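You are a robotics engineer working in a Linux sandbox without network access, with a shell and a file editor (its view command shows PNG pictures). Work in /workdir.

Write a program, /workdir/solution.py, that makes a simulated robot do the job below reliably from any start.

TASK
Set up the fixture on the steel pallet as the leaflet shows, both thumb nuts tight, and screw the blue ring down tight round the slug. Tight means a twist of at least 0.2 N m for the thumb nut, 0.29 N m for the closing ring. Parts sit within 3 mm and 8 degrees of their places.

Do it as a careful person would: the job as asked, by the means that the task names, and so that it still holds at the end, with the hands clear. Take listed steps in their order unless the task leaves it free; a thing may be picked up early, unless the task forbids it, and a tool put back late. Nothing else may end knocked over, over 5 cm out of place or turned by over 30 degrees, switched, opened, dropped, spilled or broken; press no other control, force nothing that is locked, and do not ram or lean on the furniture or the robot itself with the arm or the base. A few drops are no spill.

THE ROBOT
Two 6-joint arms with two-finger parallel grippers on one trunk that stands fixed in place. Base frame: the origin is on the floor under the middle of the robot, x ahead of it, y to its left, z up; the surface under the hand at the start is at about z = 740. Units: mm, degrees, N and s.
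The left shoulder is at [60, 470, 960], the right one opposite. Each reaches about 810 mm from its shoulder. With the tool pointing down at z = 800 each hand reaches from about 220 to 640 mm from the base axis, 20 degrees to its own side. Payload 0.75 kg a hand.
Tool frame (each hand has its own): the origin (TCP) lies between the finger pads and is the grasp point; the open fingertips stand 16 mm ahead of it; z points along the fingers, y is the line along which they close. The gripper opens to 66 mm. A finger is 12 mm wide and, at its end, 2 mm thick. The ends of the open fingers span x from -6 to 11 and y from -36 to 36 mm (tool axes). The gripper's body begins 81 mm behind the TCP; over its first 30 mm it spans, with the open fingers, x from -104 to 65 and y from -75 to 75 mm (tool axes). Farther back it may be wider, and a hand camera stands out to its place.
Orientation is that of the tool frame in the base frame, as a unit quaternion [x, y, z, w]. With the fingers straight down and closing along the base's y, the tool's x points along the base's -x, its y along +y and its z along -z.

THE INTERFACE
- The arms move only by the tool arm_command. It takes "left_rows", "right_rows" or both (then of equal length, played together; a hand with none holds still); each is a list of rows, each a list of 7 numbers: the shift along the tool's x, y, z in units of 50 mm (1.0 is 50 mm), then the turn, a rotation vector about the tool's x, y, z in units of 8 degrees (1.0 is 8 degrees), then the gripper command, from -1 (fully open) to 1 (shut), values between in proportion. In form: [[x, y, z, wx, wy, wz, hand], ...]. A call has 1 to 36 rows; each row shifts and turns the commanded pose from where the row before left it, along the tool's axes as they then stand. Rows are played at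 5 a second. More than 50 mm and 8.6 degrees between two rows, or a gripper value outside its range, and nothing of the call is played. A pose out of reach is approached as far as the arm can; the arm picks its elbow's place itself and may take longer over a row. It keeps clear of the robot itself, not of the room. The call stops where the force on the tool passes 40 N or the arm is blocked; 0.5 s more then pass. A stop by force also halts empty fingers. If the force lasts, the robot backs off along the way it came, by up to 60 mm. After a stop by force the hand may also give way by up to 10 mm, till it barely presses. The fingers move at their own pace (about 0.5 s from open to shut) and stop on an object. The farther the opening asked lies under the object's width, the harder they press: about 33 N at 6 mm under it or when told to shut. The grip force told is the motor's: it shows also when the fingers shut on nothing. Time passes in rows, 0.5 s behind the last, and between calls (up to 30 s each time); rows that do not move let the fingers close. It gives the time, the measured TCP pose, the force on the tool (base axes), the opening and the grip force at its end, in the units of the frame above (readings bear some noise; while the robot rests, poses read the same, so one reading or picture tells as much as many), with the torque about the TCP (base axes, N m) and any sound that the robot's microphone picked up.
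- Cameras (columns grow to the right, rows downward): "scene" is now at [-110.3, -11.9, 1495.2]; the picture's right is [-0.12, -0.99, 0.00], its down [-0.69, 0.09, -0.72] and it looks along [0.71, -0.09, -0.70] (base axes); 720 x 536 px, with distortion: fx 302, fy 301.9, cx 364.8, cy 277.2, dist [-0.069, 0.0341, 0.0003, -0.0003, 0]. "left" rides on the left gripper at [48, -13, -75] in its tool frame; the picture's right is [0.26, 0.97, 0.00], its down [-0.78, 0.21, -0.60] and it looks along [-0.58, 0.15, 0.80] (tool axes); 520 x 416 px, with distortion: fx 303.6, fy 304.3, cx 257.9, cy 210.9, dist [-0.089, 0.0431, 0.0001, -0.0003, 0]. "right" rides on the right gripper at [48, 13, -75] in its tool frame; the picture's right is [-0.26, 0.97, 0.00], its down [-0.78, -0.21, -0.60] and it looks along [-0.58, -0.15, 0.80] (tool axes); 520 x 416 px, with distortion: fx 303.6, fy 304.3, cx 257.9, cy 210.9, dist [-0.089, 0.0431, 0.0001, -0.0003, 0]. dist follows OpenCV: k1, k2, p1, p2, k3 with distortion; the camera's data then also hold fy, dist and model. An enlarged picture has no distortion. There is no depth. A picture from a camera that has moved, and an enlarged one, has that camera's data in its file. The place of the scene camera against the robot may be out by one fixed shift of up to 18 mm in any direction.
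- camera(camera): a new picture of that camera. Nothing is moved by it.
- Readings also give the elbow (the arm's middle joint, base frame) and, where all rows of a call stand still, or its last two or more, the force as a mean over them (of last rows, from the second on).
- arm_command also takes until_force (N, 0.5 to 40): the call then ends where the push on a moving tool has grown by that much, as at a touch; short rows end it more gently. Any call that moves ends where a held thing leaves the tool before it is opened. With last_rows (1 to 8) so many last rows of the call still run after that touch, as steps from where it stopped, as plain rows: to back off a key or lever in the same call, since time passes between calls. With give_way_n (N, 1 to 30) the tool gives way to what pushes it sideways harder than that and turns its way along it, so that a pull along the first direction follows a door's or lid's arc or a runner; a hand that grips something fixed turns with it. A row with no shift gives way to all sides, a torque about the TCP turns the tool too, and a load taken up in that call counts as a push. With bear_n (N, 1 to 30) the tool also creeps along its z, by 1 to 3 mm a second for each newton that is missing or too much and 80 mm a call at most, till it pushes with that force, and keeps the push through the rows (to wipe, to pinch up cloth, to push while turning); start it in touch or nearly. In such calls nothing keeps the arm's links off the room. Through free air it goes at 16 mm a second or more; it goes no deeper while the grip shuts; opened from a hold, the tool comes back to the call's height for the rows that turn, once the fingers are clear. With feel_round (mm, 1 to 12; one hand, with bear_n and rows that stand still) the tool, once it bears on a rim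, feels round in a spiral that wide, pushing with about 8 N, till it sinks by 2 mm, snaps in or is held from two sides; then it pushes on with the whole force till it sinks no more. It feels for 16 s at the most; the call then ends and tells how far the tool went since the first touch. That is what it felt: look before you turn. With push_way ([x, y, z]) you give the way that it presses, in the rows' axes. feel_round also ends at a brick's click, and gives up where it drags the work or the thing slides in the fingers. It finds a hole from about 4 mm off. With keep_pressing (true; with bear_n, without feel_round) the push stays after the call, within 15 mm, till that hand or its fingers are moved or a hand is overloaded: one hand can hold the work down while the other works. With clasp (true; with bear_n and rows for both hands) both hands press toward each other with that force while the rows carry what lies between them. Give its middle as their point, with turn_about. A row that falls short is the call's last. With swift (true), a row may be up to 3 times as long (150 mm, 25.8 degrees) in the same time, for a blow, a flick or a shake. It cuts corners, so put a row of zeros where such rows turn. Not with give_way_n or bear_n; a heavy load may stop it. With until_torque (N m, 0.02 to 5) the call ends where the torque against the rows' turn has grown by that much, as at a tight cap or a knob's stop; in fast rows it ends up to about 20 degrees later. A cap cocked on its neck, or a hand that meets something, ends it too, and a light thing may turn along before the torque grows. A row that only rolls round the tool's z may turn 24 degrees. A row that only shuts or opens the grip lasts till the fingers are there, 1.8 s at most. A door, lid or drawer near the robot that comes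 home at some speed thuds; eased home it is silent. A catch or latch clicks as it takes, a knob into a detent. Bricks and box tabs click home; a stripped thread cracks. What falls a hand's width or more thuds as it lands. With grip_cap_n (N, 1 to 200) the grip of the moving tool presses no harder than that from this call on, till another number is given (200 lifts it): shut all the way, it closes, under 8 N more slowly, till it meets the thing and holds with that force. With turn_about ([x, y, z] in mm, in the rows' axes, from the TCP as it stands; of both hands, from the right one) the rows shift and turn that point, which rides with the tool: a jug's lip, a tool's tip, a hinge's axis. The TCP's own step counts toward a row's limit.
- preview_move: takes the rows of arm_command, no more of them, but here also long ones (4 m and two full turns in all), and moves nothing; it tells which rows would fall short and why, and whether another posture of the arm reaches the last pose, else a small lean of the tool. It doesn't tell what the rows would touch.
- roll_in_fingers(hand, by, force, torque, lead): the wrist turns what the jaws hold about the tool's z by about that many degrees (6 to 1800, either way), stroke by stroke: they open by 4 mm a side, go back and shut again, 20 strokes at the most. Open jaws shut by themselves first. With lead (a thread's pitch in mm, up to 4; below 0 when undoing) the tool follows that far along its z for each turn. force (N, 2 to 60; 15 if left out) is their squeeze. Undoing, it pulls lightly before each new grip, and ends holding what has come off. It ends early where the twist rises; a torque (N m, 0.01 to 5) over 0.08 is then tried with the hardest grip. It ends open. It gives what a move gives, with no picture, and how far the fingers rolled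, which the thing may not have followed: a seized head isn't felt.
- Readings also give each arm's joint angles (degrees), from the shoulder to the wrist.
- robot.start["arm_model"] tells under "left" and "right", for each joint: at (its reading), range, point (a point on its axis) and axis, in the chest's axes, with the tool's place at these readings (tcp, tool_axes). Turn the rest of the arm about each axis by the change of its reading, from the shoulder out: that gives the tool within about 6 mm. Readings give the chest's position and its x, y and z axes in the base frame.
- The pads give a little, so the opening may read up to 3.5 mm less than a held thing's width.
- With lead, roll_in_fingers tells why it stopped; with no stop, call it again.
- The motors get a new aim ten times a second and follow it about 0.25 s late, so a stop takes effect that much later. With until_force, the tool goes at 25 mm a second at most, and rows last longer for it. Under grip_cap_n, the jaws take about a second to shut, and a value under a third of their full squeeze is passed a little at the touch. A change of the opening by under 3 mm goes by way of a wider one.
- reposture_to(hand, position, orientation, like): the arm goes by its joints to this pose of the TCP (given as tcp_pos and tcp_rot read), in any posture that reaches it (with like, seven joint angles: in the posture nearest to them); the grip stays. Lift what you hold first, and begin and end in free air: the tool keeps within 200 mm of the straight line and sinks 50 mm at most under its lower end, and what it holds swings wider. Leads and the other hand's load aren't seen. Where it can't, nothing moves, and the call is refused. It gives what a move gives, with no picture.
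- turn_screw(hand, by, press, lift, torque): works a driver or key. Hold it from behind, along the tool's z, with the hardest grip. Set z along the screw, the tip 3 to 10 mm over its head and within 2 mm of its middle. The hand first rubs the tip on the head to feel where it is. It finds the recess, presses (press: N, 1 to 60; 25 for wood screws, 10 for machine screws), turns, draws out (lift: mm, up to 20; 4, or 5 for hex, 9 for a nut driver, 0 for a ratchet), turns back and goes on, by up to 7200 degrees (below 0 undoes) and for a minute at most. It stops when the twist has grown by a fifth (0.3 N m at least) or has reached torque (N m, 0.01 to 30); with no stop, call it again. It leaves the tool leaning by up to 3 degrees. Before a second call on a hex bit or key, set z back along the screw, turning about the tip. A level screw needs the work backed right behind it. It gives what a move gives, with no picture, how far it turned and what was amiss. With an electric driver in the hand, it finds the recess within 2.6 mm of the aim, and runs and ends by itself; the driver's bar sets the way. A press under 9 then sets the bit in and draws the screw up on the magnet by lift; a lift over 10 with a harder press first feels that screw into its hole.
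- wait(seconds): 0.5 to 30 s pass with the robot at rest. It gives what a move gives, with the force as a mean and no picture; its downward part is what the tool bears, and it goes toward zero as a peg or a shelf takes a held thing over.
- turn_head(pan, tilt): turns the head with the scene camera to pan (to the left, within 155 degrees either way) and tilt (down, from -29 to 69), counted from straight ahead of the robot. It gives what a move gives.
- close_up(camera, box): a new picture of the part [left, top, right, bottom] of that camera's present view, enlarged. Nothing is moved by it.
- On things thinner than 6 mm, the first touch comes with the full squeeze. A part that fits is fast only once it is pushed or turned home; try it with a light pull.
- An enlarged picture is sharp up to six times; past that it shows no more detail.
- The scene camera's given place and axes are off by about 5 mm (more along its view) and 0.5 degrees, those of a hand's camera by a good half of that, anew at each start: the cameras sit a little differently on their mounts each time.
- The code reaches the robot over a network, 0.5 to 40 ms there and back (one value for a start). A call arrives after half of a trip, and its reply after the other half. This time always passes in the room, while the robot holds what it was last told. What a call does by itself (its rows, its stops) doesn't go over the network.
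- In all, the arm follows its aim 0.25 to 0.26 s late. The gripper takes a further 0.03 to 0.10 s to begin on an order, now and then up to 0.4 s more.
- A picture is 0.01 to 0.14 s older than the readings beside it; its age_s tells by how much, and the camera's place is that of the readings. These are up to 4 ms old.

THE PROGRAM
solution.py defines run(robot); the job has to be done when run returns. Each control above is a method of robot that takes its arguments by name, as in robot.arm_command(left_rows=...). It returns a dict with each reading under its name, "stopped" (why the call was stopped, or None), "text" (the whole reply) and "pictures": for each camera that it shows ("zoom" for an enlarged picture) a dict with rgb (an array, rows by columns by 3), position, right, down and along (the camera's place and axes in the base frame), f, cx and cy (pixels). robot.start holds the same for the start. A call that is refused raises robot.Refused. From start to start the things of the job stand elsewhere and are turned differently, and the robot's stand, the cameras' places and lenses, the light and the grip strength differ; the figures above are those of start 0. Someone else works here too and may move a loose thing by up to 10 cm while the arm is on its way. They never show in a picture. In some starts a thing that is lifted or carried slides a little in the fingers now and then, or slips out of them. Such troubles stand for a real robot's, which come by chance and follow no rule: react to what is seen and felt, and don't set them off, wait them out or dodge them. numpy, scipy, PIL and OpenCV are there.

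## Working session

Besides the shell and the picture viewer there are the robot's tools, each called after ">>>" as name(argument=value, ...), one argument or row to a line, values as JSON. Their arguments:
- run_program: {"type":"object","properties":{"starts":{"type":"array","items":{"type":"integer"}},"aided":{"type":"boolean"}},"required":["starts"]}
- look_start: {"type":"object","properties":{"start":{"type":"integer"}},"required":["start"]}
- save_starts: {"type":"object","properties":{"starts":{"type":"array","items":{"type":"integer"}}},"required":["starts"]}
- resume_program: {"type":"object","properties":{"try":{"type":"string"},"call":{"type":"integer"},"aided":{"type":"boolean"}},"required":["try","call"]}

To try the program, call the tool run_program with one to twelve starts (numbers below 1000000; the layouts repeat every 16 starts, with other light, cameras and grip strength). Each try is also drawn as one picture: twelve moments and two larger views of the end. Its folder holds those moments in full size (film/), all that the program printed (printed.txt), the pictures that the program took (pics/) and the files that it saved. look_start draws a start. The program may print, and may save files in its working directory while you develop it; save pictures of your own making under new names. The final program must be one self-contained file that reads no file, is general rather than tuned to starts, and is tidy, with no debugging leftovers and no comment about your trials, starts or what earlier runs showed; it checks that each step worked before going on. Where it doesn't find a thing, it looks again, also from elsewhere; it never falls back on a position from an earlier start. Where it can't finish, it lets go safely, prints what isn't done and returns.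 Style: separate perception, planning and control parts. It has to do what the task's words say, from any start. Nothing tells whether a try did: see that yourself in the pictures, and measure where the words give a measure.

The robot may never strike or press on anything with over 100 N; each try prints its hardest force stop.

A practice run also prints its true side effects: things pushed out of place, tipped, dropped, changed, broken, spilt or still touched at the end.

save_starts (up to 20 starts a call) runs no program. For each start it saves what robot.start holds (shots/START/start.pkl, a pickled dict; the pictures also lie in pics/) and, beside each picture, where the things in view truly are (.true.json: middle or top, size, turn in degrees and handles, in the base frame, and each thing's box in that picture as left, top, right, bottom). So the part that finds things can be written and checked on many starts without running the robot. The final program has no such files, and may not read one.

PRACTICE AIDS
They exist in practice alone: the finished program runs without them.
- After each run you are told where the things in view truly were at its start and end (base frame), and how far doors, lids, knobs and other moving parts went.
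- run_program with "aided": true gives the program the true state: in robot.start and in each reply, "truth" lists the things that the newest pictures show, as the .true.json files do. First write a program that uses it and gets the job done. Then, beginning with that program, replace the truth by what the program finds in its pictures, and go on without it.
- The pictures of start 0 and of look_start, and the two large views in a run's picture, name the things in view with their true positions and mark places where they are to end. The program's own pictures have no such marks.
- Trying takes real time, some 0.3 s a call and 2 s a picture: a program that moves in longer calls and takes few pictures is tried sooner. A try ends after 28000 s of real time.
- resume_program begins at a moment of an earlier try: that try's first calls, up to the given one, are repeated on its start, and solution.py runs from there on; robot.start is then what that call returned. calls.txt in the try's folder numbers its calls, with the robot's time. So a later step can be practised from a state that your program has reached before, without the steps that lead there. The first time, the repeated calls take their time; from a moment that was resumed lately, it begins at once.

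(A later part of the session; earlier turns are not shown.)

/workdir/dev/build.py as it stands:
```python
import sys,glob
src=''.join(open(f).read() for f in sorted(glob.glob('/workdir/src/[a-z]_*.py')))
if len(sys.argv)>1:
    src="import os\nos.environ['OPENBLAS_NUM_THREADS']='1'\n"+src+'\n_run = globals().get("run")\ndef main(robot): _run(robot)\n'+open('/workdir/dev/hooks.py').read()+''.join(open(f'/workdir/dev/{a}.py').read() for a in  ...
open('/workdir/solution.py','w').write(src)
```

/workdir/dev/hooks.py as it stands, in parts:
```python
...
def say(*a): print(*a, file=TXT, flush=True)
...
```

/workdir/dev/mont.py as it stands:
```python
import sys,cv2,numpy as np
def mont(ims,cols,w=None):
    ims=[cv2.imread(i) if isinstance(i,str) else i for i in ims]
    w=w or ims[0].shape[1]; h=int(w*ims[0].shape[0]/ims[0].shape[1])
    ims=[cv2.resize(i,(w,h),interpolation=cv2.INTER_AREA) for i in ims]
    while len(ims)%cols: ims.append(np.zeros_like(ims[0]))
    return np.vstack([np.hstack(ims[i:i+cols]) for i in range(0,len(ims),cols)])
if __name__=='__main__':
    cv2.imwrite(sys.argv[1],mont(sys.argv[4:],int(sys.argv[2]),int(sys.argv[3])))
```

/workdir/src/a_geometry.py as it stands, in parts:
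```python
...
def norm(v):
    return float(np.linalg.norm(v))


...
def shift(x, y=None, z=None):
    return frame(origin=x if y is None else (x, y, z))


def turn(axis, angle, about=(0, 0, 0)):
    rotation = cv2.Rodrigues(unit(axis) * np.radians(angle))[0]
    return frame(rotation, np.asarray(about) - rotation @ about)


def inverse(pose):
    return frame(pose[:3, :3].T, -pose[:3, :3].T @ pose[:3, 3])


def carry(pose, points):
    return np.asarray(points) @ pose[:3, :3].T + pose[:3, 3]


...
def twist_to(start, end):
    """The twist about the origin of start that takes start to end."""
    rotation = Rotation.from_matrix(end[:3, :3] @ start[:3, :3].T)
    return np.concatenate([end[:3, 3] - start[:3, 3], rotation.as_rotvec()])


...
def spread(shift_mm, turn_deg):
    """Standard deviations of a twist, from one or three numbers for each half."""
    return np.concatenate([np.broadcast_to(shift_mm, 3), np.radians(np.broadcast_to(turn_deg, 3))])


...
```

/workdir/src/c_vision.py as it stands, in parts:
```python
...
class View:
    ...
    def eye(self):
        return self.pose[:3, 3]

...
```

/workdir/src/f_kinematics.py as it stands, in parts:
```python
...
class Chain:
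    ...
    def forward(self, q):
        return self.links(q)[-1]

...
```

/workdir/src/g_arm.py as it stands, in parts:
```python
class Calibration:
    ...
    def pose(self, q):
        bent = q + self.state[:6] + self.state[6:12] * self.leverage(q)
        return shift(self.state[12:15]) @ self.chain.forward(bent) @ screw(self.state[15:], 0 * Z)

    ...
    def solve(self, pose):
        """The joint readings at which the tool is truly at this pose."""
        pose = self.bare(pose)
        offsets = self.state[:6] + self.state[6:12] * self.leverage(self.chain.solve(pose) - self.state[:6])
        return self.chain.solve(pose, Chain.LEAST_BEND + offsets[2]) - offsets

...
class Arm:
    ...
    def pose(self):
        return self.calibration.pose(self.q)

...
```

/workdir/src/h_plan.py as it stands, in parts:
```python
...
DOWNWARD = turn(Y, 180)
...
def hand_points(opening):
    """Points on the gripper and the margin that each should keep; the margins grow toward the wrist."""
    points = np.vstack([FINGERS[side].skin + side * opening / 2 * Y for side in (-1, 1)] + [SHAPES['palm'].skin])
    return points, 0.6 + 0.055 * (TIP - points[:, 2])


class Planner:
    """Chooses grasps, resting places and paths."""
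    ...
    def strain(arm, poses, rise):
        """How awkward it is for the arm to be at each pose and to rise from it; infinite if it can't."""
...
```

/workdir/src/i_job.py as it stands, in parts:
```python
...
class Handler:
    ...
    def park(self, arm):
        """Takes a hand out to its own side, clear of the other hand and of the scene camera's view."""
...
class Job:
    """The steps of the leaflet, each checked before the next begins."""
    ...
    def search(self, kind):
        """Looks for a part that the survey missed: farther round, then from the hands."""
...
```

```bash
cd /workdir; cat > dev/nutq.py <<'EOF'
import pickle,sys,glob
import numpy as np
run,name,a,b=sys.argv[1],sys.argv[2],int(sys.argv[3]),int(sys.argv[4])
d=pickle.load(open(glob.glob(f'/workdir/runs/{run}/log.pkl')[0],'rb'))
calls=[l.split() for l in open(glob.glob(f'/workdir/runs/{run}/calls.txt')[0])]
nums=[int(c[0]) for c in calls if c[0].isdigit() and c[3]!='close_up']
side=sys.argv[5]
for n,(nm,kw,r) in zip(nums,d['rec']):
    if a<=n<=b:
        ts=[t for k,t in d['truth'] if k==n and name in t['name'] and t['centre'][2]>800]
        p=np.array(r[side+'_tcp_pos']); t=min(ts,key=lambda t:np.linalg.norm(p-t['centre'])) if ts else None
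        print(n,r['t'],'rows',len(kw.get(side+'_rows',[])),'q5',r[side+'_joint angles'][6],'yaw',t and t['yaw'],'tq',r[side+'_torque'][2],'w',r[side+'_gripper_width'],'g',r[side+'_gripper_force'],p,r[side+'_contact_force'],(r['stopped'] or '')[:40])
EOF
python3 dev/nutq.py 017_start14 thumb 226 252 right; echo;  python3 dev/nutq.py 017_start14 thumb 472 492 right; echo; python3 dev/nutq.py 017_start3 thumb 252 275 right
```

```text
226 305.9 rows 20 q5 -150.0 yaw 160.0 tq 0.0 w 35.8 g 0.1 [402.5 -15.2 824.2] [-0.5, -0.2, 0.0] 
227 307.0 rows 3 q5 -150.1 yaw 160.0 tq 0.01 w 35.8 g 0.1 [401.4 -13.9 824. ] [-0.5, -0.9, -0.5] 
228 308.6 rows 1 q5 -150.1 yaw 160.0 tq -0.02 w 24.7 g 12.4 [401.8 -13.8 826. ] [-3.6, -4.9, 0.4] 
229 310.7 rows 18 q5 -57.8 yaw 72.0 tq -0.04 w 25.3 g 11.2 [402.7 -13.1 825.8] [-4.4, -5.0, 0.5] stopped in row 8 (right hand): the torqu
230 311.4 rows 1 q5 -58.1 yaw 72.0 tq -0.05 w 24.6 g 20.1 [402.7 -13.1 825.8] [1.4, 2.2, 2.0] 
231 312.2 rows 1 q5 -56.8 yaw 72.0 tq 0.22 w 24.7 g 20.6 [402.7 -13.  825.8] [-1.9, -4.7, 0.7] 
232 312.9 rows 1 q5 -54.2 yaw 72.0 tq 0.23 w 24.7 g 21.1 [402.7 -13.  825.8] [-3.7, -4.7, 0.4] 
233 313.6 rows 1 q5 -51.7 yaw 72.0 tq 0.2 w 25.2 g 20.5 [402.7 -12.9 825.9] [-3.2, -3.5, -0.1] 
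234 314.4 rows 1 q5 -49.1 yaw 71.0 tq 0.2 w 25.3 g 20.3 [402.7 -12.8 825.8] [2.0, 2.0, 1.5] 
235 315.1 rows 1 q5 -46.4 yaw 71.0 tq 0.17 w 25.3 g 20.8 [402.7 -12.8 825.8] [2.8, 2.2, 1.0] 
236 315.8 rows 1 q5 -43.4 yaw 71.0 tq 0.14 w 25.2 g 20.5 [402.8 -12.8 825.8] [1.6, 2.5, 1.2] 
237 316.5 rows 1 q5 -40.3 yaw 71.0 tq 0.1 w 25.1 g 20.5 [402.8 -12.7 825.8] [2.3, 2.2, 1.9] 
238 317.3 rows 1 q5 -37.1 yaw 71.0 tq 0.07 w 24.7 g 20.6 [402.8 -12.6 825.7] [2.5, 2.3, -0.2] 
239 318.0 rows 1 q5 -33.9 yaw 71.0 tq 0.18 w 24.6 g 20.2 [402.9 -12.5 825.6] [3.4, 5.2, 4.6] 
240 318.7 rows 1 q5 -31.4 yaw 71.0 tq 0.18 w 24.6 g 20.0 [403.  -12.7 825.6] [3.0, 4.4, 6.0] 
241 319.5 rows 1 q5 -31.3 yaw 71.0 tq -0.1 w 24.5 g 19.5 [403.  -12.7 825.6] [4.2, 6.4, 6.3] 
242 321.2 rows 1 q5 -31.4 yaw 71.0 tq 0.02 w 35.6 g 0.1 [402.9 -12.7 825.6] [1.7, 2.9, -0.1] 
243 324.2 rows 12 q5 -150.5 yaw 71.0 tq 0.04 w 35.6 g 0.0 [402.9 -12.2 825.4] [2.6, 3.3, 0.8] 
244 325.3 rows 3 q5 -150.5 yaw 71.0 tq -0.04 w 35.6 g 0.1 [402.1 -12.8 825.3] [1.0, 1.7, -0.1] 
245 326.4 rows 3 q5 -150.5 yaw 71.0 tq -0.03 w 35.6 g 0.0 [400.2 -15.2 825.9] [-4.9, -5.3, -0.7] 
246 327.6 rows 3 q5 -150.5 yaw 71.0 tq 0.0 w 35.6 g 0.1 [401.2 -14.3 825.9] [2.7, 4.7, 0.9] 
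247 328.7 rows 1 q5 -150.5 yaw 71.0 tq 0.02 w 24.6 g 14.0 [401.2 -14.1 825.2] [4.5, 5.9, 4.1] 
248 329.6 rows 18 q5 -149.5 yaw 70.0 tq -0.08 w 24.7 g 12.3 [401.1 -14.  825.2] [1.9, 3.4, 0.7] stopped in row 2 (right hand): the torqu
249 330.9 rows 1 q5 -149.6 yaw 70.0 tq -0.04 w 24.5 g 20.7 [401.1 -14.  825.2] [-5.0, -5.8, -0.3] 
250 331.6 rows 1 q5 -148.5 yaw 70.0 tq 0.3 w 24.5 g 20.3 [401.2 -13.9 825.2] [2.6, 2.6, 2.6] 
251 332.3 rows 1 q5 -146.8 yaw 69.0 tq 0.3 w 24.5 g 19.9 [401.3 -13.9 825.1] [5.6, 5.9, 6.6] 
252 333.0 rows 1 q5 -145.4 yaw 68.0 tq 0.3 w 24.6 g 20.3 [401.2 -13.9 825.2] [-1.6, -3.2, 0.2] 

472 554.2 rows 3 q5 -149.9 yaw 59.0 tq 0.0 w 36.5 g 0.1 [401.3 -14.3 822.1] [-2.0, -2.7, -0.8] 
473 555.4 rows 1 q5 -149.9 yaw 59.0 tq 0.03 w 25.4 g 13.1 [401.4 -14.2 823.4] [-3.2, -4.2, 0.6] 
474 558.7 rows 18 q5 -4.3 yaw 58.0 tq -0.07 w 25.4 g 11.2 [400.8 -16.6 820.4] [-4.0, -5.7, 0.0] stopped in row 11 (right hand): the torq
475 560.0 rows 1 q5 -5.2 yaw 59.0 tq -0.09 w 24.5 g 20.0 [401.  -16.8 820.4] [0.5, 1.4, 3.3] 
476 560.7 rows 1 q5 -3.7 yaw 59.0 tq 0.27 w 24.5 g 19.7 [400.8 -16.9 820.4] [-2.8, -3.5, 3.6] 
477 561.4 rows 1 q5 -1.9 yaw 58.0 tq 0.19 w 24.4 g 19.8 [400.6 -17.  820.4] [-2.8, -3.7, 2.2] 
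478 562.2 rows 1 q5 1.2 yaw 58.0 tq 0.21 w 23.9 g 19.1 [400.  -17.2 820.2] [-3.5, -4.3, 5.4] 
479 562.9 rows 1 q5 3.4 yaw 57.0 tq 0.22 w 24.0 g 18.6 [399.8 -17.2 820.1] [0.2, 1.1, 9.6] 
480 563.6 rows 1 q5 6.2 yaw 55.0 tq 0.24 w 24.0 g 19.1 [399.6 -17.1 820.1] [-5.3, -6.2, 0.2] 
481 564.3 rows 1 q5 8.4 yaw 54.0 tq 0.19 w 24.0 g 18.2 [399.  -17.2 820.3] [-8.9, -9.4, -2.0] 
482 565.1 rows 1 q5 10.7 yaw 54.0 tq 0.22 w 24.0 g 19.0 [398.8 -17.3 820.2] [-2.9, -1.9, 4.4] 
483 565.8 rows 1 q5 13.2 yaw 51.0 tq 0.23 w 24.0 g 18.8 [398.6 -17.1 820.2] [-2.0, -1.0, 3.9] 
484 566.5 rows 1 q5 15.7 yaw 50.0 tq 0.22 w 24.2 g 19.1 [398.5 -17.1 820.2] [-1.8, -2.0, 5.3] 
485 567.4 rows 1 q5 18.1 yaw 48.0 tq 0.3 w 23.7 g 19.3 [398.3 -16.9 820.2] [-5.6, -5.6, 2.4] 
486 568.1 rows 1 q5 19.9 yaw 47.0 tq 0.21 w 24.1 g 19.3 [398.  -17.  820.3] [-8.9, -9.1, -2.1] 
487 568.8 rows 1 q5 22.3 yaw 47.0 tq 0.22 w 23.5 g 17.9 [397.5 -16.9 820. ] [-6.2, -7.4, 5.8] 
488 569.5 rows 1 q5 21.8 yaw 47.0 tq -0.22 w 23.4 g 18.3 [397.4 -17.1 820. ] [-1.2, -1.0, 7.1] 
489 571.2 rows 1 q5 21.8 yaw 47.0 tq 0.01 w 36.3 g 0.1 [397.2 -17.1 820. ] [2.8, 3.3, 0.0] 
490 574.5 rows 14 q5 -151.2 yaw 48.0 tq 0.0 w 36.3 g 0.0 [398.8 -17.  820.3] [2.0, 2.8, -0.5] 
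491 575.7 rows 3 q5 -151.1 yaw 48.0 tq -0.01 w 36.3 g 0.0 [401.  -15.6 820.1] [1.3, 1.7, -0.1] 
492 576.8 rows 3 q5 -151.1 yaw 48.0 tq 0.03 w 36.3 g 0.0 [400.1 -15.4 822.3] [2.8, 4.2, 0.5] 

252 341.8 rows 1 q5 146.4 yaw 130.0 tq 0.0 w 35.6 g 0.0 [406.5 -17.9 824.6] [1.8, 2.2, -0.7] 
253 346.4 rows 20 q5 -153.6 yaw 130.0 tq 0.01 w 35.6 g 0.1 [405.6 -18.3 824.2] [-2.0, -3.4, 0.0] 
254 347.5 rows 3 q5 -153.6 yaw 130.0 tq 0.01 w 35.6 g 0.1 [404.7 -17.7 824.8] [-4.7, -6.9, -0.3] 
255 348.8 rows 1 q5 -153.6 yaw 130.0 tq 0.01 w 24.5 g 12.7 [405.2 -17.7 824.8] [0.2, 0.0, -0.7] 
256 350.9 rows 18 q5 -57.8 yaw 41.0 tq -0.06 w 25.5 g 14.4 [405.9 -15.5 823.2] [4.2, 5.6, 1.8] stopped in row 8 (right hand): the torqu
257 352.1 rows 1 q5 -59.4 yaw 41.0 tq -0.05 w 24.3 g 31.2 [405.9 -15.5 823.2] [3.2, 4.4, 1.0] 
258 352.9 rows 1 q5 -57.9 yaw 40.0 tq 0.31 w 24.3 g 30.7 [406.  -15.4 823.3] [-2.1, -3.0, -0.2] 
259 353.6 rows 1 q5 -56.5 yaw 38.0 tq 0.36 w 24.3 g 30.6 [405.9 -15.5 823.2] [1.5, -0.1, -0.2] 
260 354.3 rows 1 q5 -55.9 yaw 38.0 tq 0.32 w 24.3 g 31.1 [405.9 -15.5 823.2] [3.1, 3.4, -0.1] 
261 355.0 rows 1 q5 -54.4 yaw 36.0 tq 0.39 w 24.3 g 30.5 [406.  -15.5 823.2] [2.2, 2.2, -0.4] 
262 355.7 rows 1 q5 -53.9 yaw 36.0 tq 0.38 w 24.3 g 31.2 [405.9 -15.5 823.2] [3.0, 4.0, -0.8] 
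263 356.5 rows 1 q5 -53.5 yaw 35.0 tq 0.41 w 24.3 g 30.6 [405.9 -15.5 823.2] [4.0, 4.6, 1.2] 
264 357.2 rows 1 q5 -53.1 yaw 35.0 tq 0.39 w 24.3 g 30.7 [406.  -15.4 823.2] [-0.3, -0.9, 1.1] 
265 357.9 rows 1 q5 -52.3 yaw 34.0 tq 0.45 w 24.5 g 30.5 [406.1 -15.3 823.3] [-1.6, -3.6, 0.3] 
266 358.6 rows 1 q5 -51.9 yaw 34.0 tq 0.43 w 24.5 g 31.0 [406.  -15.3 823.3] [-2.0, -3.2, 1.3] 
267 359.4 rows 1 q5 -51.5 yaw 34.0 tq 0.39 w 24.5 g 31.1 [406.  -15.5 823.2] [2.7, 2.6, -0.2] 
268 360.1 rows 1 q5 -51.1 yaw 34.0 tq 0.39 w 24.5 g 30.4 [406.  -15.5 823.2] [3.5, 3.0, -0.6] 
269 360.8 rows 1 q5 -50.5 yaw 33.0 tq 0.36 w 24.5 g 30.7 [405.9 -15.6 823.2] [6.6, 7.5, 4.8] 
270 361.5 rows 1 q5 -49.6 yaw 33.0 tq 0.35 w 24.5 g 31.9 [405.9 -15.6 823.1] [7.3, 8.5, 4.4] 
271 362.2 rows 1 q5 -48.7 yaw 33.0 tq 0.37 w 24.6 g 31.2 [405.9 -15.6 823.1] [6.7, 9.1, 4.0] 
272 362.9 rows 1 q5 -47.7 yaw 32.0 tq 0.36 w 24.6 g 31.0 [406.  -15.6 823.1] [7.3, 8.3, 3.7] 
273 363.7 rows 1 q5 -46.8 yaw 32.0 tq 0.33 w 24.7 g 31.3 [406.  -15.5 823. ] [6.1, 8.3, 4.1] 
274 364.5 rows 1 q5 -45.4 yaw 32.0 tq 0.32 w 24.7 g 31.9 [406.1 -15.4 823. ] [2.3, 3.4, -0.5] 
275 365.2 rows 1 q5 -44.3 yaw 32.0 tq 0.33 w 24.7 g 31.7 [406.  -15.5 823. ] [5.7, 8.0, 2.0] 
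```

```bash
cd /workdir; grep -v "^   CALL\|tighten\|stroke" runs/017_start1/log.txt | cut -c1-190 | awk '/CHECKPOINT slug/{f=1} f{print; n++} n>12{exit}'; grep -v "^   CALL\|tighten\|stroke\|   look" runs/017_start1/log.txt | cut -c1-150 | head -60;  python3 - <<'EOF'
import pickle
d=pickle.load(open('/workdir/runs/017_start1/log.pkl','rb'))
for nm,kw,r in d['rec'][-40:-25]:
    s='left' if 'left_rows' in kw else 'right'
    print(r['t'],s,len(kw.get(s+'_rows',[])),r[s+'_tcp_pos'],r[s+'_gripper_width'],r[s+'_gripper_force'],r[s+'_contact_force'],r['stopped'])
EOF
```

```text
CHECKPOINT slug 720
PLAN slug left cost 5.02 lean 42 depth 7 seat 0 [279.22  29.14 752.58] [-1.   -0.01  0.02] [454.1  -5.  806. ]
   look54 c724 t843 l d [ 0.6 -1.   1.3 -0.2 -0.1  0.1] q0.81 slug0.63 0.7s
   look55 c727 t845 l d [-0.3 -0.3 -0.3 -0.   0.  -0.1] q0.85 slug0.98 0.4s
SETBACK the fingers did not close on the slug as they should
SURVEY2 c741 0s pallet0.94 holder0.97 ring0.75 slug0.74 missing []
PLAN slug right cost 5.14 lean -48 depth 7 seat 0 [280.09  29.24 753.27] [-1.    0.   -0.02] [454.44  -4.91 806.  ]
   look56 c745 t867 r d [-0.5 -0.4  0.9 -0.1  0.   0.1] q0.76 slug0.78 0.3s
   look57 c748 t869 r d [-0.  -0.   0.1 -0.   0.   0. ] q0.76 slug0.78 0.3s
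SETBACK the fingers did not close on the slug as they should
SURVEY3 c762 4s pallet0.94 holder0.97 ring0.75 slug0.76 missing []
PLAN slug right cost 4.70 lean 42 depth 7 seat 0 [280.32  29.4  752.69] [-1.    0.01 -0.01] [454.47  -4.92 806.  ]
   look58 c765 t894 r d [-0.1  0.3  0.6  0.3  0.1 -0.1] q0.67 slug0.97![ 0  0 -1]t93/90 0.6s
SURVEY1 c18 10s pallet0.94 holder0.97 riser0.95 chuck0.86 ring0.75 slug0.74 jaw0.88 jaw0.82 nut0.77 nut0.75 pin0.84 pin0.66 missing []
CHECKPOINT pin 18
PLAN pin right cost 0.19 lean -5 depth 7 seat 0 [373.16  -9.07 778.  ] [ 0. -0.  1.] [454.31 -44.   764.  ]
   enter pin miss 0.3 from 3.2 to -6.4 [-0.37 -0.61] [-3.9 -4.   1.7]
   sink pin -0.0 [0.46 0.48] [-0.2 -0.7  5.2]
   gauge -0.6 [0.54 0.5 ] 0.4 0.64
PLAN pin right cost 0.83 lean -20 depth 7 seat 0 [ 324.03 -115.2   778.  ] [0. 0. 1.] [454.07  31.93 764.  ]
   enter pin miss 0.9 from 2.5 to -7.8 [-0.52 -0.45] [-1.3 -1.3  2.9]
   sink pin 0.1 [0.27 0.43] [-0.5 -1.   7.6]
   gauge 0.5 [ 0.33 -0.18] 0.5 0.76
CHECKPOINT riser 79
PLAN riser left cost 1.90 lean -15 depth 3 seat 0 [463.06 196.27 764.59] [ 0. -0.  1.] [454.29  -5.84 780.  ]
   enter riser miss 4.3 from -3.2 to -6.5 [-0.87 -0.11] [-0.8  0.2 -1.3]
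   sink riser -0.2 [ 0.07 -0.44] [-0.6  2.   3.8]
   gauge -0.4 [-0.31 -0.19] 0.1 0.90
CHECKPOINT chuck 112
PLAN chuck left cost 0.51 lean -15 depth 7 seat 0 [557.98  82.3  775.9 ] [-0.  0.  1.] [454.35  -6.06 794.  ]
   enter chuck miss 0.7 from 4.3 to -7.3 [ 0.14 -0.2 ] [ 2.8 -2.1 -1.5]
   sink chuck 3.0 [ 1.28 -1.26] [ 0.5 -1.2 -0.7]
   sink chuck 0.0 [ 1.1  -1.22] [-6.4  7.3  0.7]
   gauge -0.2 [ 0.9  -0.94] 0.2 0.86
CHECKPOINT nut 141
PLAN nut right cost 0.11 lean 0 depth 6.5 seat 0 [ 493.33 -204.15  766.46] [-0.  0.  1.] [454.66 -68.06 806.  ]
   enter nut miss 1.0 from 3.2 to -8.7 [-0.32 -0.32] [ 7.4  8.  -0.9]
   sink nut 8.8 [-0.56 -0.61] [-0.6 -0.4 13. ]
   sink nut 8.9 [-0.54 -0.5 ] [-5.1 -4.6 11.2]
   sink nut 8.8 [-0.41 -0.33] [-3.6 -4.4 17.8]
   gauge 8.1 [-0.19 -0.11] 0.5 0.68
SCREW a thumb nut right 0 300.0
   gauge 7.8 [ 0.15 -0.1 ] 0.8 0.61
   gauge 7.6 [ 0.1  -0.02] 0.1 0.77
   gauge 5.6 [0.15 0.07] 0.5 0.75
   gauge 3.5 [0.21 0.14] 0.6 0.71
   gauge 1.4 [0.22 0.17] 0.7 0.68
   gauge 0.5 [-0.11  0.06] 0.6 0.71
PLAN nut right cost 2.08 lean 27 depth 6.5 seat 0 [ 331.57 -225.01  766.44] [0. 0. 1.] [454.51  56.36 806.  ]
   enter nut miss 0.9 from 1.8 to -7.2 [-0.14 -0.24] [2.2 3.3 0.6]
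   sink nut 9.9 [ 0.37 -0.06] [-1.4 -1.1  4.5]
   sink nut 9.8 [0.47 0.02] [-2.6 -5.   8.4]
   sink nut 9.8 [0.49 0.15] [-4.3 -7.1 10.1]
   gauge 7.7 [0.08 0.33] 0.2 0.72
SCREW a thumb nut left 0 300.0
   gauge 8.0 [0.01 0.13] 0.8 0.84
   gauge 8.3 [ 0.12 -0.16] 0.6 0.87
   gauge 6.6 [ 0.24 -0.37] 0.5 0.89
   gauge 4.6 [ 0.35 -0.46] 0.5 0.85
   gauge 2.5 [ 0.32 -0.52] 0.3 0.81
   gauge 1.1 [ 0.36 -0.49] 0.3 0.80
   gauge 0.5 [-0.11 -0.21] 0.7 0.77
CHECKPOINT jaw 658
PLAN jaw right cost 1.92 lean 20 depth 7 seat 0 [ 454.28 -216.81  777.02] [-0.  0.  1.] [454.32  -5.12 806.  ]
   enter jaw miss 0.6 from 2.1 to -7.6 [ 0.52 -0.93] [-4.3 -6.5  0. ]
   sink jaw 3.5 [ 1.08 -0.21] [ 0.2 -1.6  2.3]
   sink jaw 0.3 [ 1.11 -0.14] [-1.  -0.1  2.2]
   gauge -1.6 [ 1.12 -0.21] 0.1 0.73
PLAN jaw right cost 2.25 lean -20 depth 7 seat 0 [ 454.67 -140.95  776.53] [-0.01  0.    1.  ] [454.34  -4.85 806.  ]
   enter jaw miss 0.5 from 3.5 to -6.5 [ 0.65 -0.27] [ 5.9  8.2 -1.5]
   sink jaw -1.2 [ 2.18 -0.95] [ 0.7 -0.1  3.3]
   gauge -1.7 [ 2.73 -1.34] 0.4 0.82
CHECKPOINT slug 720
1306.2 right 26 [274.2, 16.4, 824.9] 40.8 0.1 [-0.3, -5.4, 1.2] None
1307.9 right 16 [274.0, 17.2, 824.8] 40.8 0.0 [-1.3, -5.3, 1.6] None
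1309.5 right 4 [273.9, 17.6, 824.8] 40.8 0.2 [-0.9, -4.5, 0.6] None
1310.2 right 4 [273.9, 17.7, 824.8] 40.8 0.0 [-0.9, -3.7, 1.2] None
1311.0 right 4 [273.6, 18.0, 824.6] 40.8 0.0 [1.2, -3.7, 0.4] None
1311.7 right 4 [273.5, 18.1, 824.6] 40.8 0.1 [-0.4, -4.5, 1.7] None
1312.6 right 1 [274.0, 18.9, 824.5] 0.1 20.8 [-0.2, -0.1, 1.4] None
1313.5 right 1 [273.6, 18.9, 823.7] 41.1 0.1 [-0.3, -0.3, 0.8] None
1316.2 right 11 [271.7, 8.5, 890.7] 41.1 0.1 [0.3, 2.8, 0.5] None
1321.1 right 22 [313.6, -477.9, 1062.0] 41.1 0.0 [-2.1, -0.9, -1.4] None
1332.5 right 26 [276.3, 11.4, 823.3] 41.1 0.0 [-0.8, -5.3, 2.7] None
1334.3 right 16 [276.3, 11.9, 823.3] 41.1 0.2 [-1.1, -4.8, 1.7] None
1336.1 right 4 [276.3, 12.1, 823.4] 41.1 0.0 [-0.8, -3.9, 2.2] None
1336.8 right 4 [276.3, 12.3, 823.3] 41.1 0.1 [-0.1, -3.9, 1.2] None
1337.5 right 4 [276.3, 12.4, 823.3] 41.1 0.0 [0.2, -3.3, 1.4] None
```

View /workdir/runs/017_start1/film.png

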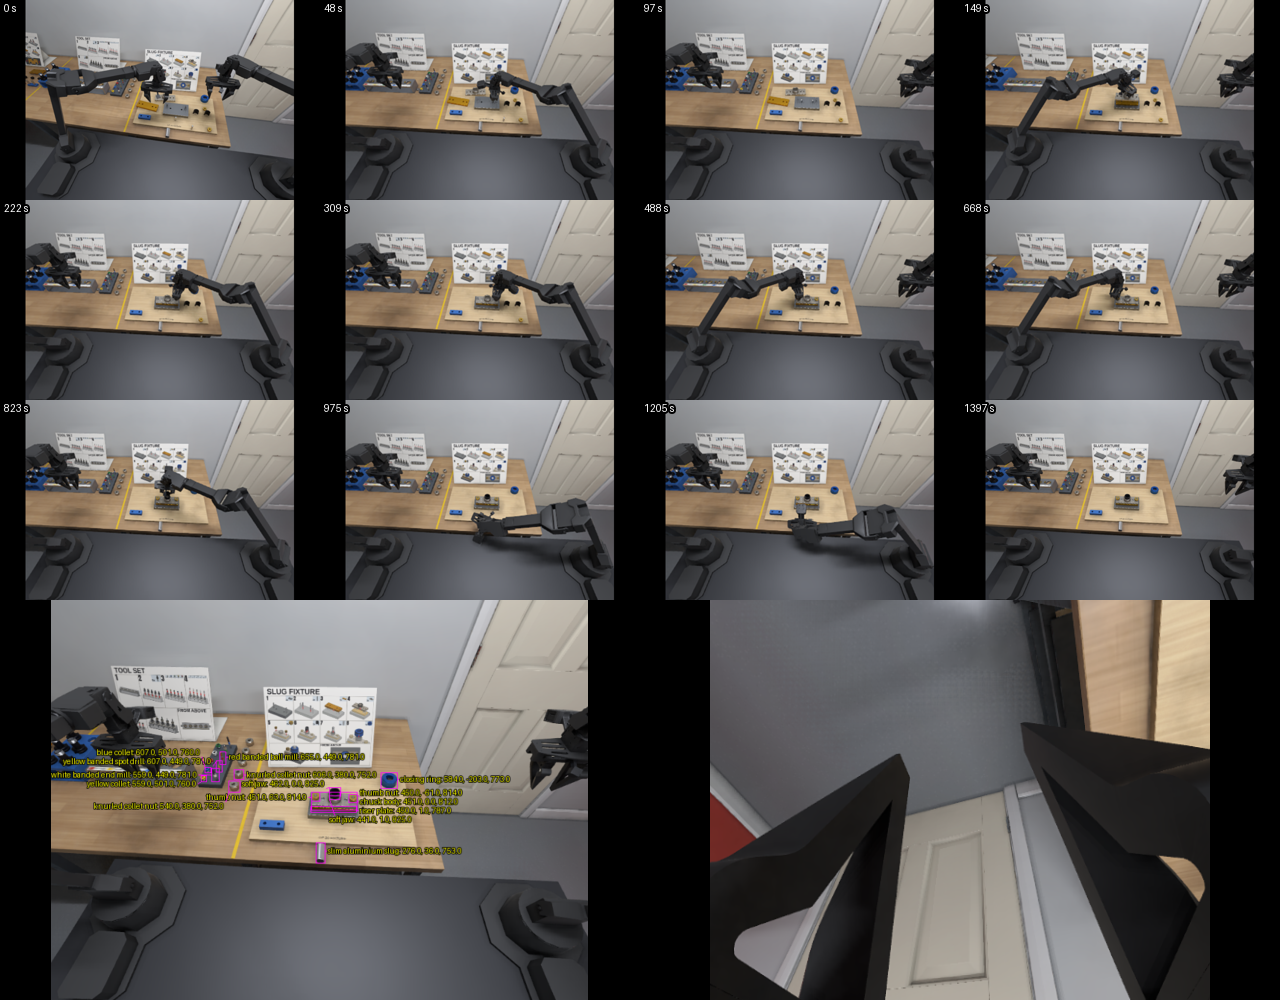

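```bash
cd /workdir; python3 - <<'EOF'
import pickle
d=pickle.load(open('/workdir/runs/017_start1/log.pkl','rb'))
for nm,kw,r in d['rec'][-40:-38]:
    print('\n'.join(l for l in r['text'].split('\n') if not l.startswith(('left_','truth'))))
EOF
grep "^   CALL" runs/017_start1/log.txt | tail -3 | cut -c1-400; grep -rl preview dev/*.py
```

```text
t: 1306.2
right_tcp_pos: [274.2, 16.4, 824.9]
right_tcp_rot: [0.01, 0.913, -0.052, 0.404]
right_contact_force: [-0.3, -5.4, 1.2]
right_torque: [-0.09, 0.01, -0.1]
right_gripper_width: 40.8
right_gripper_force: 0.1
right_joint angles: [82.5, 46.9, 0.0, 76.0, -52.8, 69.0, 109.2]
right_elbow: [96.7, -208.5, 1120.9]
right hand out of reach, approached as far as the arm can: row 20 (row 20: the arm would meet the robot's body; short by 11.0 mm and 1.0 degrees)
right joints allow a turn about the tool's z of: [40.0, -40.0]
chest position: [-0.2, -0.1, 960.2]
chest axes: [[1.0, 0.0, 0.0], [0.0, 1.0, 0.0], [0.0, 0.0, 1.0]]
head pan, tilt: [3.1, 52.0]
t: 1307.9
right_tcp_pos: [274.0, 17.2, 824.8]
right_tcp_rot: [0.01, 0.913, -0.052, 0.404]
right_contact_force: [-1.3, -5.3, 1.6]
right_torque: [-0.05, 0.04, -0.03]
right_gripper_width: 40.8
right_gripper_force: 0.0
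right_joint angles: [82.5, 47.0, 0.0, 75.8, -52.8, 69.0, 109.2]
right_elbow: [96.7, -208.5, 1120.9]
right hand out of reach, approached as far as the arm can: row 1 (row 1: the arm would meet the robot's body; short by 24.0 mm and 3.0 degrees)
right joints allow a turn about the tool's z of: [40.0, -40.0]
chest position: [-0.2, -0.1, 960.2]
chest axes: [[1.0, 0.0, 0.0], [0.0, 1.0, 0.0], [0.0, 0.0, 1.0]]
head pan, tilt: [3.1, 52.0]
   CALL 583 arm_command {'until_torque': 0.15} | t: 686.1 / left joints allow a turn about the tool's z of: [300.0, -40.0] / stopped in row 4 (left hand): the torque grew by the amount asked; the commanded pose is now the measured one
   CALL 618 arm_command {'until_torque': 0.15} | t: 716.2 / left joints allow a turn about the tool's z of: [290.0, -50.0] / stopped in row 5 (left hand): the torque grew by the amount asked; the commanded pose is now the measured one
   CALL 643 arm_command {'until_torque': 0.15} | t: 741.2 / left joints allow a turn about the tool's z of: [180.0, -170.0] / stopped in row 10 (left hand): the torque grew by the amount asked; the commanded pose is now the measured one
```

```bash
cd /workdir; cat > dev/e10.py <<'EOF'

def main(robot):
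    job = Job(robot); out = []
    for arm in job.link.arms: job.handler.park(arm)
    arm = job.link.arms[1]
    for x, y in ((60, 0), (150, 0), (190, 0), (230, 0), (270, 0), (310, 0), (270, -150), (270, -300), (230, -450), (300, -470)):
        for lean, yaw in ((0, 0), (0, 90), (0, 180), (25, 0), (25, 90), (25, 180), (45, 0), (45, 90), (45, 180), (-30, 0), (-30, 180)):
            R = turn(Y, -lean) @ turn(Z, yaw) @ DOWNWARD
            top = shift(x, y, 1000) @ R
            if not np.isfinite(Planner.strain(arm, top[None], 0)[0]): continue
            q = arm.calibration.solve(top)
            poses = [arm.chain.forward(arm.aim + (q - arm.aim) * k / 5) for k in range(6)] + [shift(x, y, z) @ R for z in np.arange(990, 735, -10)]
            rows = [[*map(float, twist_to(np.eye(4), inverse(a) @ b) / spread(50.0, 8.0)), -1] for a, b in zip(poses, poses[1:])]
            t = robot.r.preview_move(right_rows=rows)['text']; out.append((x, y, lean, yaw, poses, t))
            say(x, y, lean, yaw, t[:400].replace('\n', ' / '))
    pickle.dump(out, open('probe.pkl', 'wb'))
EOF
python3 dev/build.py e10
```

```text
(no output)
```

>>> run_program(
  starts=[1],
  aided=true,
)

```text
start 1: the program ran to its end; ended at 8 s after 101 calls; force stops 0; side effects: none; picture: runs/018_start1/film.png
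truly, at the start (base frame, mm): dowel pin middle [369.0, -3.0, 778.0], turned -20.0 degrees; dowel pin middle [320.0, -109.0, 778.0], turned -105.0 degrees; riser plate middle [459.0, 202.0, 765.0], turned -99.0 degrees; chuck body middle [554.0, 88.0, 776.0], turned 96.0 degrees; soft jaw middle [450.0, -135.0, 777.0], turned -90.0 degrees; soft jaw middle [450.0, -210.0, 777.0], turned -90.0 degrees; slim aluminium slug middle [276.0, 36.0, 753.0], turned -91.0 degrees; thumb nut middle [327.0, -219.0, 766.0], turned -82.0 degrees; thumb nut middle [489.0, -199.0, 766.0], turned -169.0 degrees; closing ring middle [584.0, -204.0, 773.0], turned 154.0 degrees; steel pallet middle [450.0, 0.0, 792.0], turned -90.0 degrees; fixture kit board middle [460.0, 0.0, 759.0], turned -90.0 degrees; knurled collet nut middle [540.0, 380.0, 752.0], turned 90.0 degrees; knurled collet nut middle [606.0, 380.0, 752.0], turned 90.0 degrees; fixture leaflet middle [765.0, 66.0, 873.0], turned -87.0 degrees; white banded end mill middle [559.0, 449.0, 781.0], turned -90.0 degrees
truly, at the end (base frame, mm): dowel pin middle [369.0, -3.0, 778.0], turned -20.0 degrees; dowel pin middle [320.0, -109.0, 778.0], turned -105.0 degrees; riser plate middle [459.0, 202.0, 765.0], turned -99.0 degrees; chuck body middle [554.0, 88.0, 776.0], turned 96.0 degrees; soft jaw middle [450.0, -135.0, 777.0], turned -90.0 degrees; soft jaw middle [450.0, -210.0, 777.0], turned -90.0 degrees; slim aluminium slug middle [276.0, 36.0, 753.0], turned -91.0 degrees; thumb nut middle [327.0, -219.0, 766.0], turned -82.0 degrees; thumb nut middle [489.0, -199.0, 766.0], turned -169.0 degrees; closing ring middle [584.0, -204.0, 773.0], turned 154.0 degrees; white banded end mill middle [559.0, 449.0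, 781.0], turned -90.0 degrees; yellow collet middle [559.0, 501.0, 760.0], turned -90.0 degrees; knurled collet nut middle [540.0, 380.0, 752.0], turned 90.0 degrees; yellow banded spot drill middle [607.0, 449.0, 781.0], turned -90.0 degrees; blue collet middle [607.0, 501.0, 760.0], turned -90.0 degrees; knurled collet nut middle [606.0, 380.0, 752.0], turned 90.0 degrees
real 19 cpu 1
```

```bash
cd /workdir; head -3 runs/018_start1/log.txt; cut -c1-130 runs/018_start1/log.txt | sed -n '4,12p'; wc -l runs/018_start1/log.txt
```

```text
60 0 0 0 right hand would fall short: row 20, 21, 22, 23, 24, 25, 26, 27, 28, 29, 30, 31 (row 20: the arm would meet the robot's body; short by 4.0 mm and 0.0 degrees; no clear posture reaches the last pose from here)
60 0 0 90 right hand would fall short: row 20, 21, 22, 23, 24, 25, 26, 27, 28, 29, 30, 31 (row 20: the arm would meet the robot's body; short by 4.0 mm and 0.0 degrees; no clear posture reaches the last pose from here)
60 0 0 180 right hand would fall short: row 20, 21, 22, 23, 24, 25, 26, 27, 28, 29, 30, 31 (row 20: the arm would meet the robot's body; short by 4.0 mm and 0.0 degrees; no clear posture reaches the last pose from here)
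60 0 25 0 right hand would fall short: row 20, 21, 22, 23, 24, 25, 26, 27, 28, 29, 30, 31 (row 20: the arm would meet the robot's 
60 0 25 90 right hand would fall short: row 19, 20, 21, 22, 23, 24, 25, 26, 27, 28, 29, 30, 31 (row 19: the arm would meet the rob
60 0 25 180 right hand would fall short: row 21, 22, 23, 24, 25, 26, 27, 28, 29, 30, 31 (row 21: the arm would meet the robot's bo
60 0 45 0 right hand would fall short: row 20, 21, 22, 23, 24, 25, 26, 27, 28, 29, 30, 31 (row 20: the arm would meet the robot's 
60 0 45 90 right hand would fall short: row 18, 19, 20, 21, 22, 23, 24, 25, 26, 27, 28, 29, 30, 31 (row 18: the arm would meet the
60 0 45 180 right hand would fall short: row 21, 22, 23, 24, 25, 26, 27, 28, 29, 30, 31 (row 21: the arm would meet the robot's bo
60 0 -30 0 right hand would fall short: row 21, 22, 23, 24, 25, 26, 27, 28, 29, 30, 31 (row 21: the arm would meet the robot's bod
60 0 -30 180 right hand would fall short: row 20, 21, 22, 23, 24, 25, 26, 27, 28, 29, 30, 31 (row 20: the arm would meet the robot
150 0 0 0 right hand would fall short: row 21, 22, 23, 24, 25, 26, 27, 28, 29, 30, 31 (row 21: the arm would meet the robot's body
99 runs/018_start1/log.txt
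```

```bash
cd /workdir; cat > dev/t19.py <<'EOF'
from lib import *
import re
D=pickle.load(open('/workdir/runs/018_start1/probe.pkl','rb')); rows=[]
for x,y,lean,yaw,poses,t in D:
    m=re.search(r'\(row (\d+): (.*?); short by ([\d.]+) mm',t)
    z=None
    if m: z=poses[int(m[1])][2,3]+float(m[3])
    rows.append((x,y,lean,yaw,z,m and m[2],poses[-1]))
cur=None
for r in rows:
    if r[:2]!=cur: print('\n',r[:2],end=' '); cur=r[:2]
    print(f'{r[2]}/{r[3]}:{r[4] and round(r[4])}'+('' if not r[5] or 'body' in r[5] else '('+r[5][:20]+')'),end=' ')
pickle.dump(rows,open('/tmp/probe.pkl','wb'))
EOF
cd dev; python3 t19.py
```

```text
 (60, 0) 0/0:854 0/90:854 0/180:854 25/0:856 25/90:867 25/180:853 45/0:856 45/90:874 45/180:851 -30/0:853 -30/180:856 
 (150, 0) 0/0:852 0/90:853 0/180:853 25/0:855 25/90:866 25/180:852 45/0:855 45/90:874 45/180:850 -30/0:851 -30/180:855 
 (190, 0) 0/0:813 0/90:853 0/180:810 25/0:830 25/90:866 25/180:828 45/0:839 45/90:870 45/180:844 -30/0:844 -30/180:None 
 (230, 0) 0/0:763 0/90:800 0/180:None 25/0:796 25/90:836 25/180:795 45/0:826 45/90:855 45/180:844 -30/0:None -30/180:None 
 (270, 0) 0/0:None 0/90:None 0/180:None 25/0:None 25/90:801 25/180:795 45/0:825 45/90:837 45/180:843 
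 (310, 0) 0/0:None 0/90:None 0/180:None 25/0:None 25/90:None 25/180:790 45/0:754 45/90:754 45/180:843 
 (270, -150) 0/0:None 0/90:None 0/180:None 25/0:None 25/90:801 25/180:795 45/0:825 45/90:837 45/180:843 -30/0:None -30/180:None 
 (270, -300) 0/0:None 0/90:None 0/180:None 25/0:None 25/90:801 25/180:795 45/0:825 45/90:837 45/180:844 -30/0:None -30/180:None 
 (230, -450) 0/0:788 0/90:822 25/0:866 25/90:883 45/0:909 45/90:940 45/180:984 -30/0:None 
 (300, -470) 0/0:None 0/90:None 25/0:None 25/90:None 45/0:785 45/90:785 -30/0:None 
```

```bash
cd /workdir; cat > dev/t20.py <<'EOF'
from lib import *
rows=pickle.load(open('/tmp/probe.pkl','rb'))
pts=hand_points(66)[0]
def zmin(pose,x0,z0,pts):
    p=carry(pose,pts); p[:,2]-=pose[2,3]; k=p[:,0]<x0
    return (z0-p[k,2]).max() if k.any() else 0
R=[r for r in rows if r[1]>-400]
best=[]
for x0 in range(140,220,2):
    for z0 in range(825,850,2):
        e=[max(zmin(r[6],x0,z0,pts),740)-(r[4] or 740) for r in R]; best.append((np.abs(e).mean(),x0,z0))
_,x0,z0=min(best); print(min(best))
for r in rows:
    e=max(zmin(r[6],x0,z0,pts),740)-(r[4] or 740)
    if abs(e)>6: print(r[:5],round(e),end='; ')
EOF
cd dev; python3 t20.py
```

```text
(np.float64(5.839849347678588), 176, 837)
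(190, 0, 0, 0, np.float64(813.0)) 18; (190, 0, 25, 0, np.float64(830.0)) 7; (230, 0, 25, 0, np.float64(796.0)) 9; (230, 0, 25, 90, np.float64(836.0)) -8; (230, 0, 45, 0, np.float64(826.0)) 12; (230, 0, 45, 90, np.float64(855.0)) -8; (270, 0, 25, 0, None) 59; (270, 0, 45, 0, np.float64(825.0)) 13; (270, 0, 45, 90, np.float64(837.0)) 8; (310, 0, 25, 90, None) 23; (310, 0, 45, 0, np.float64(754.0)) -13; (310, 0, 45, 90, np.float64(754.0)) 77; (270, -150, 25, 0, None) 59; (270, -150, 45, 0, np.float64(825.0)) 13; (270, -150, 45, 90, np.float64(837.0)) 8; (270, -300, 25, 0, None) 59; (270, -300, 45, 0, np.float64(825.0)) 13; (270, -300, 45, 90, np.float64(837.0)) 8; (230, -450, 0, 0, np.float64(788.0)) -19; (230, -450, 0, 90, np.float64(822.0)) -28; (230, -450, 25, 0, np.float64(866.0)) -61; (230, -450, 25, 90, np.float64(883.0)) -55; (230, -450, 45, 0, np.float64(909.0)) -71; (230, -450, 45, 90, np.float64(940.0)) -93; (230, -450, 45, 180, np.float64(984.0)) -141; (300, -470, 25, 90, None) 45; (300, -470, 45, 0, np.float64(785.0)) -31; (300, -470, 45, 90, np.float64(785.0)) 52; 
```

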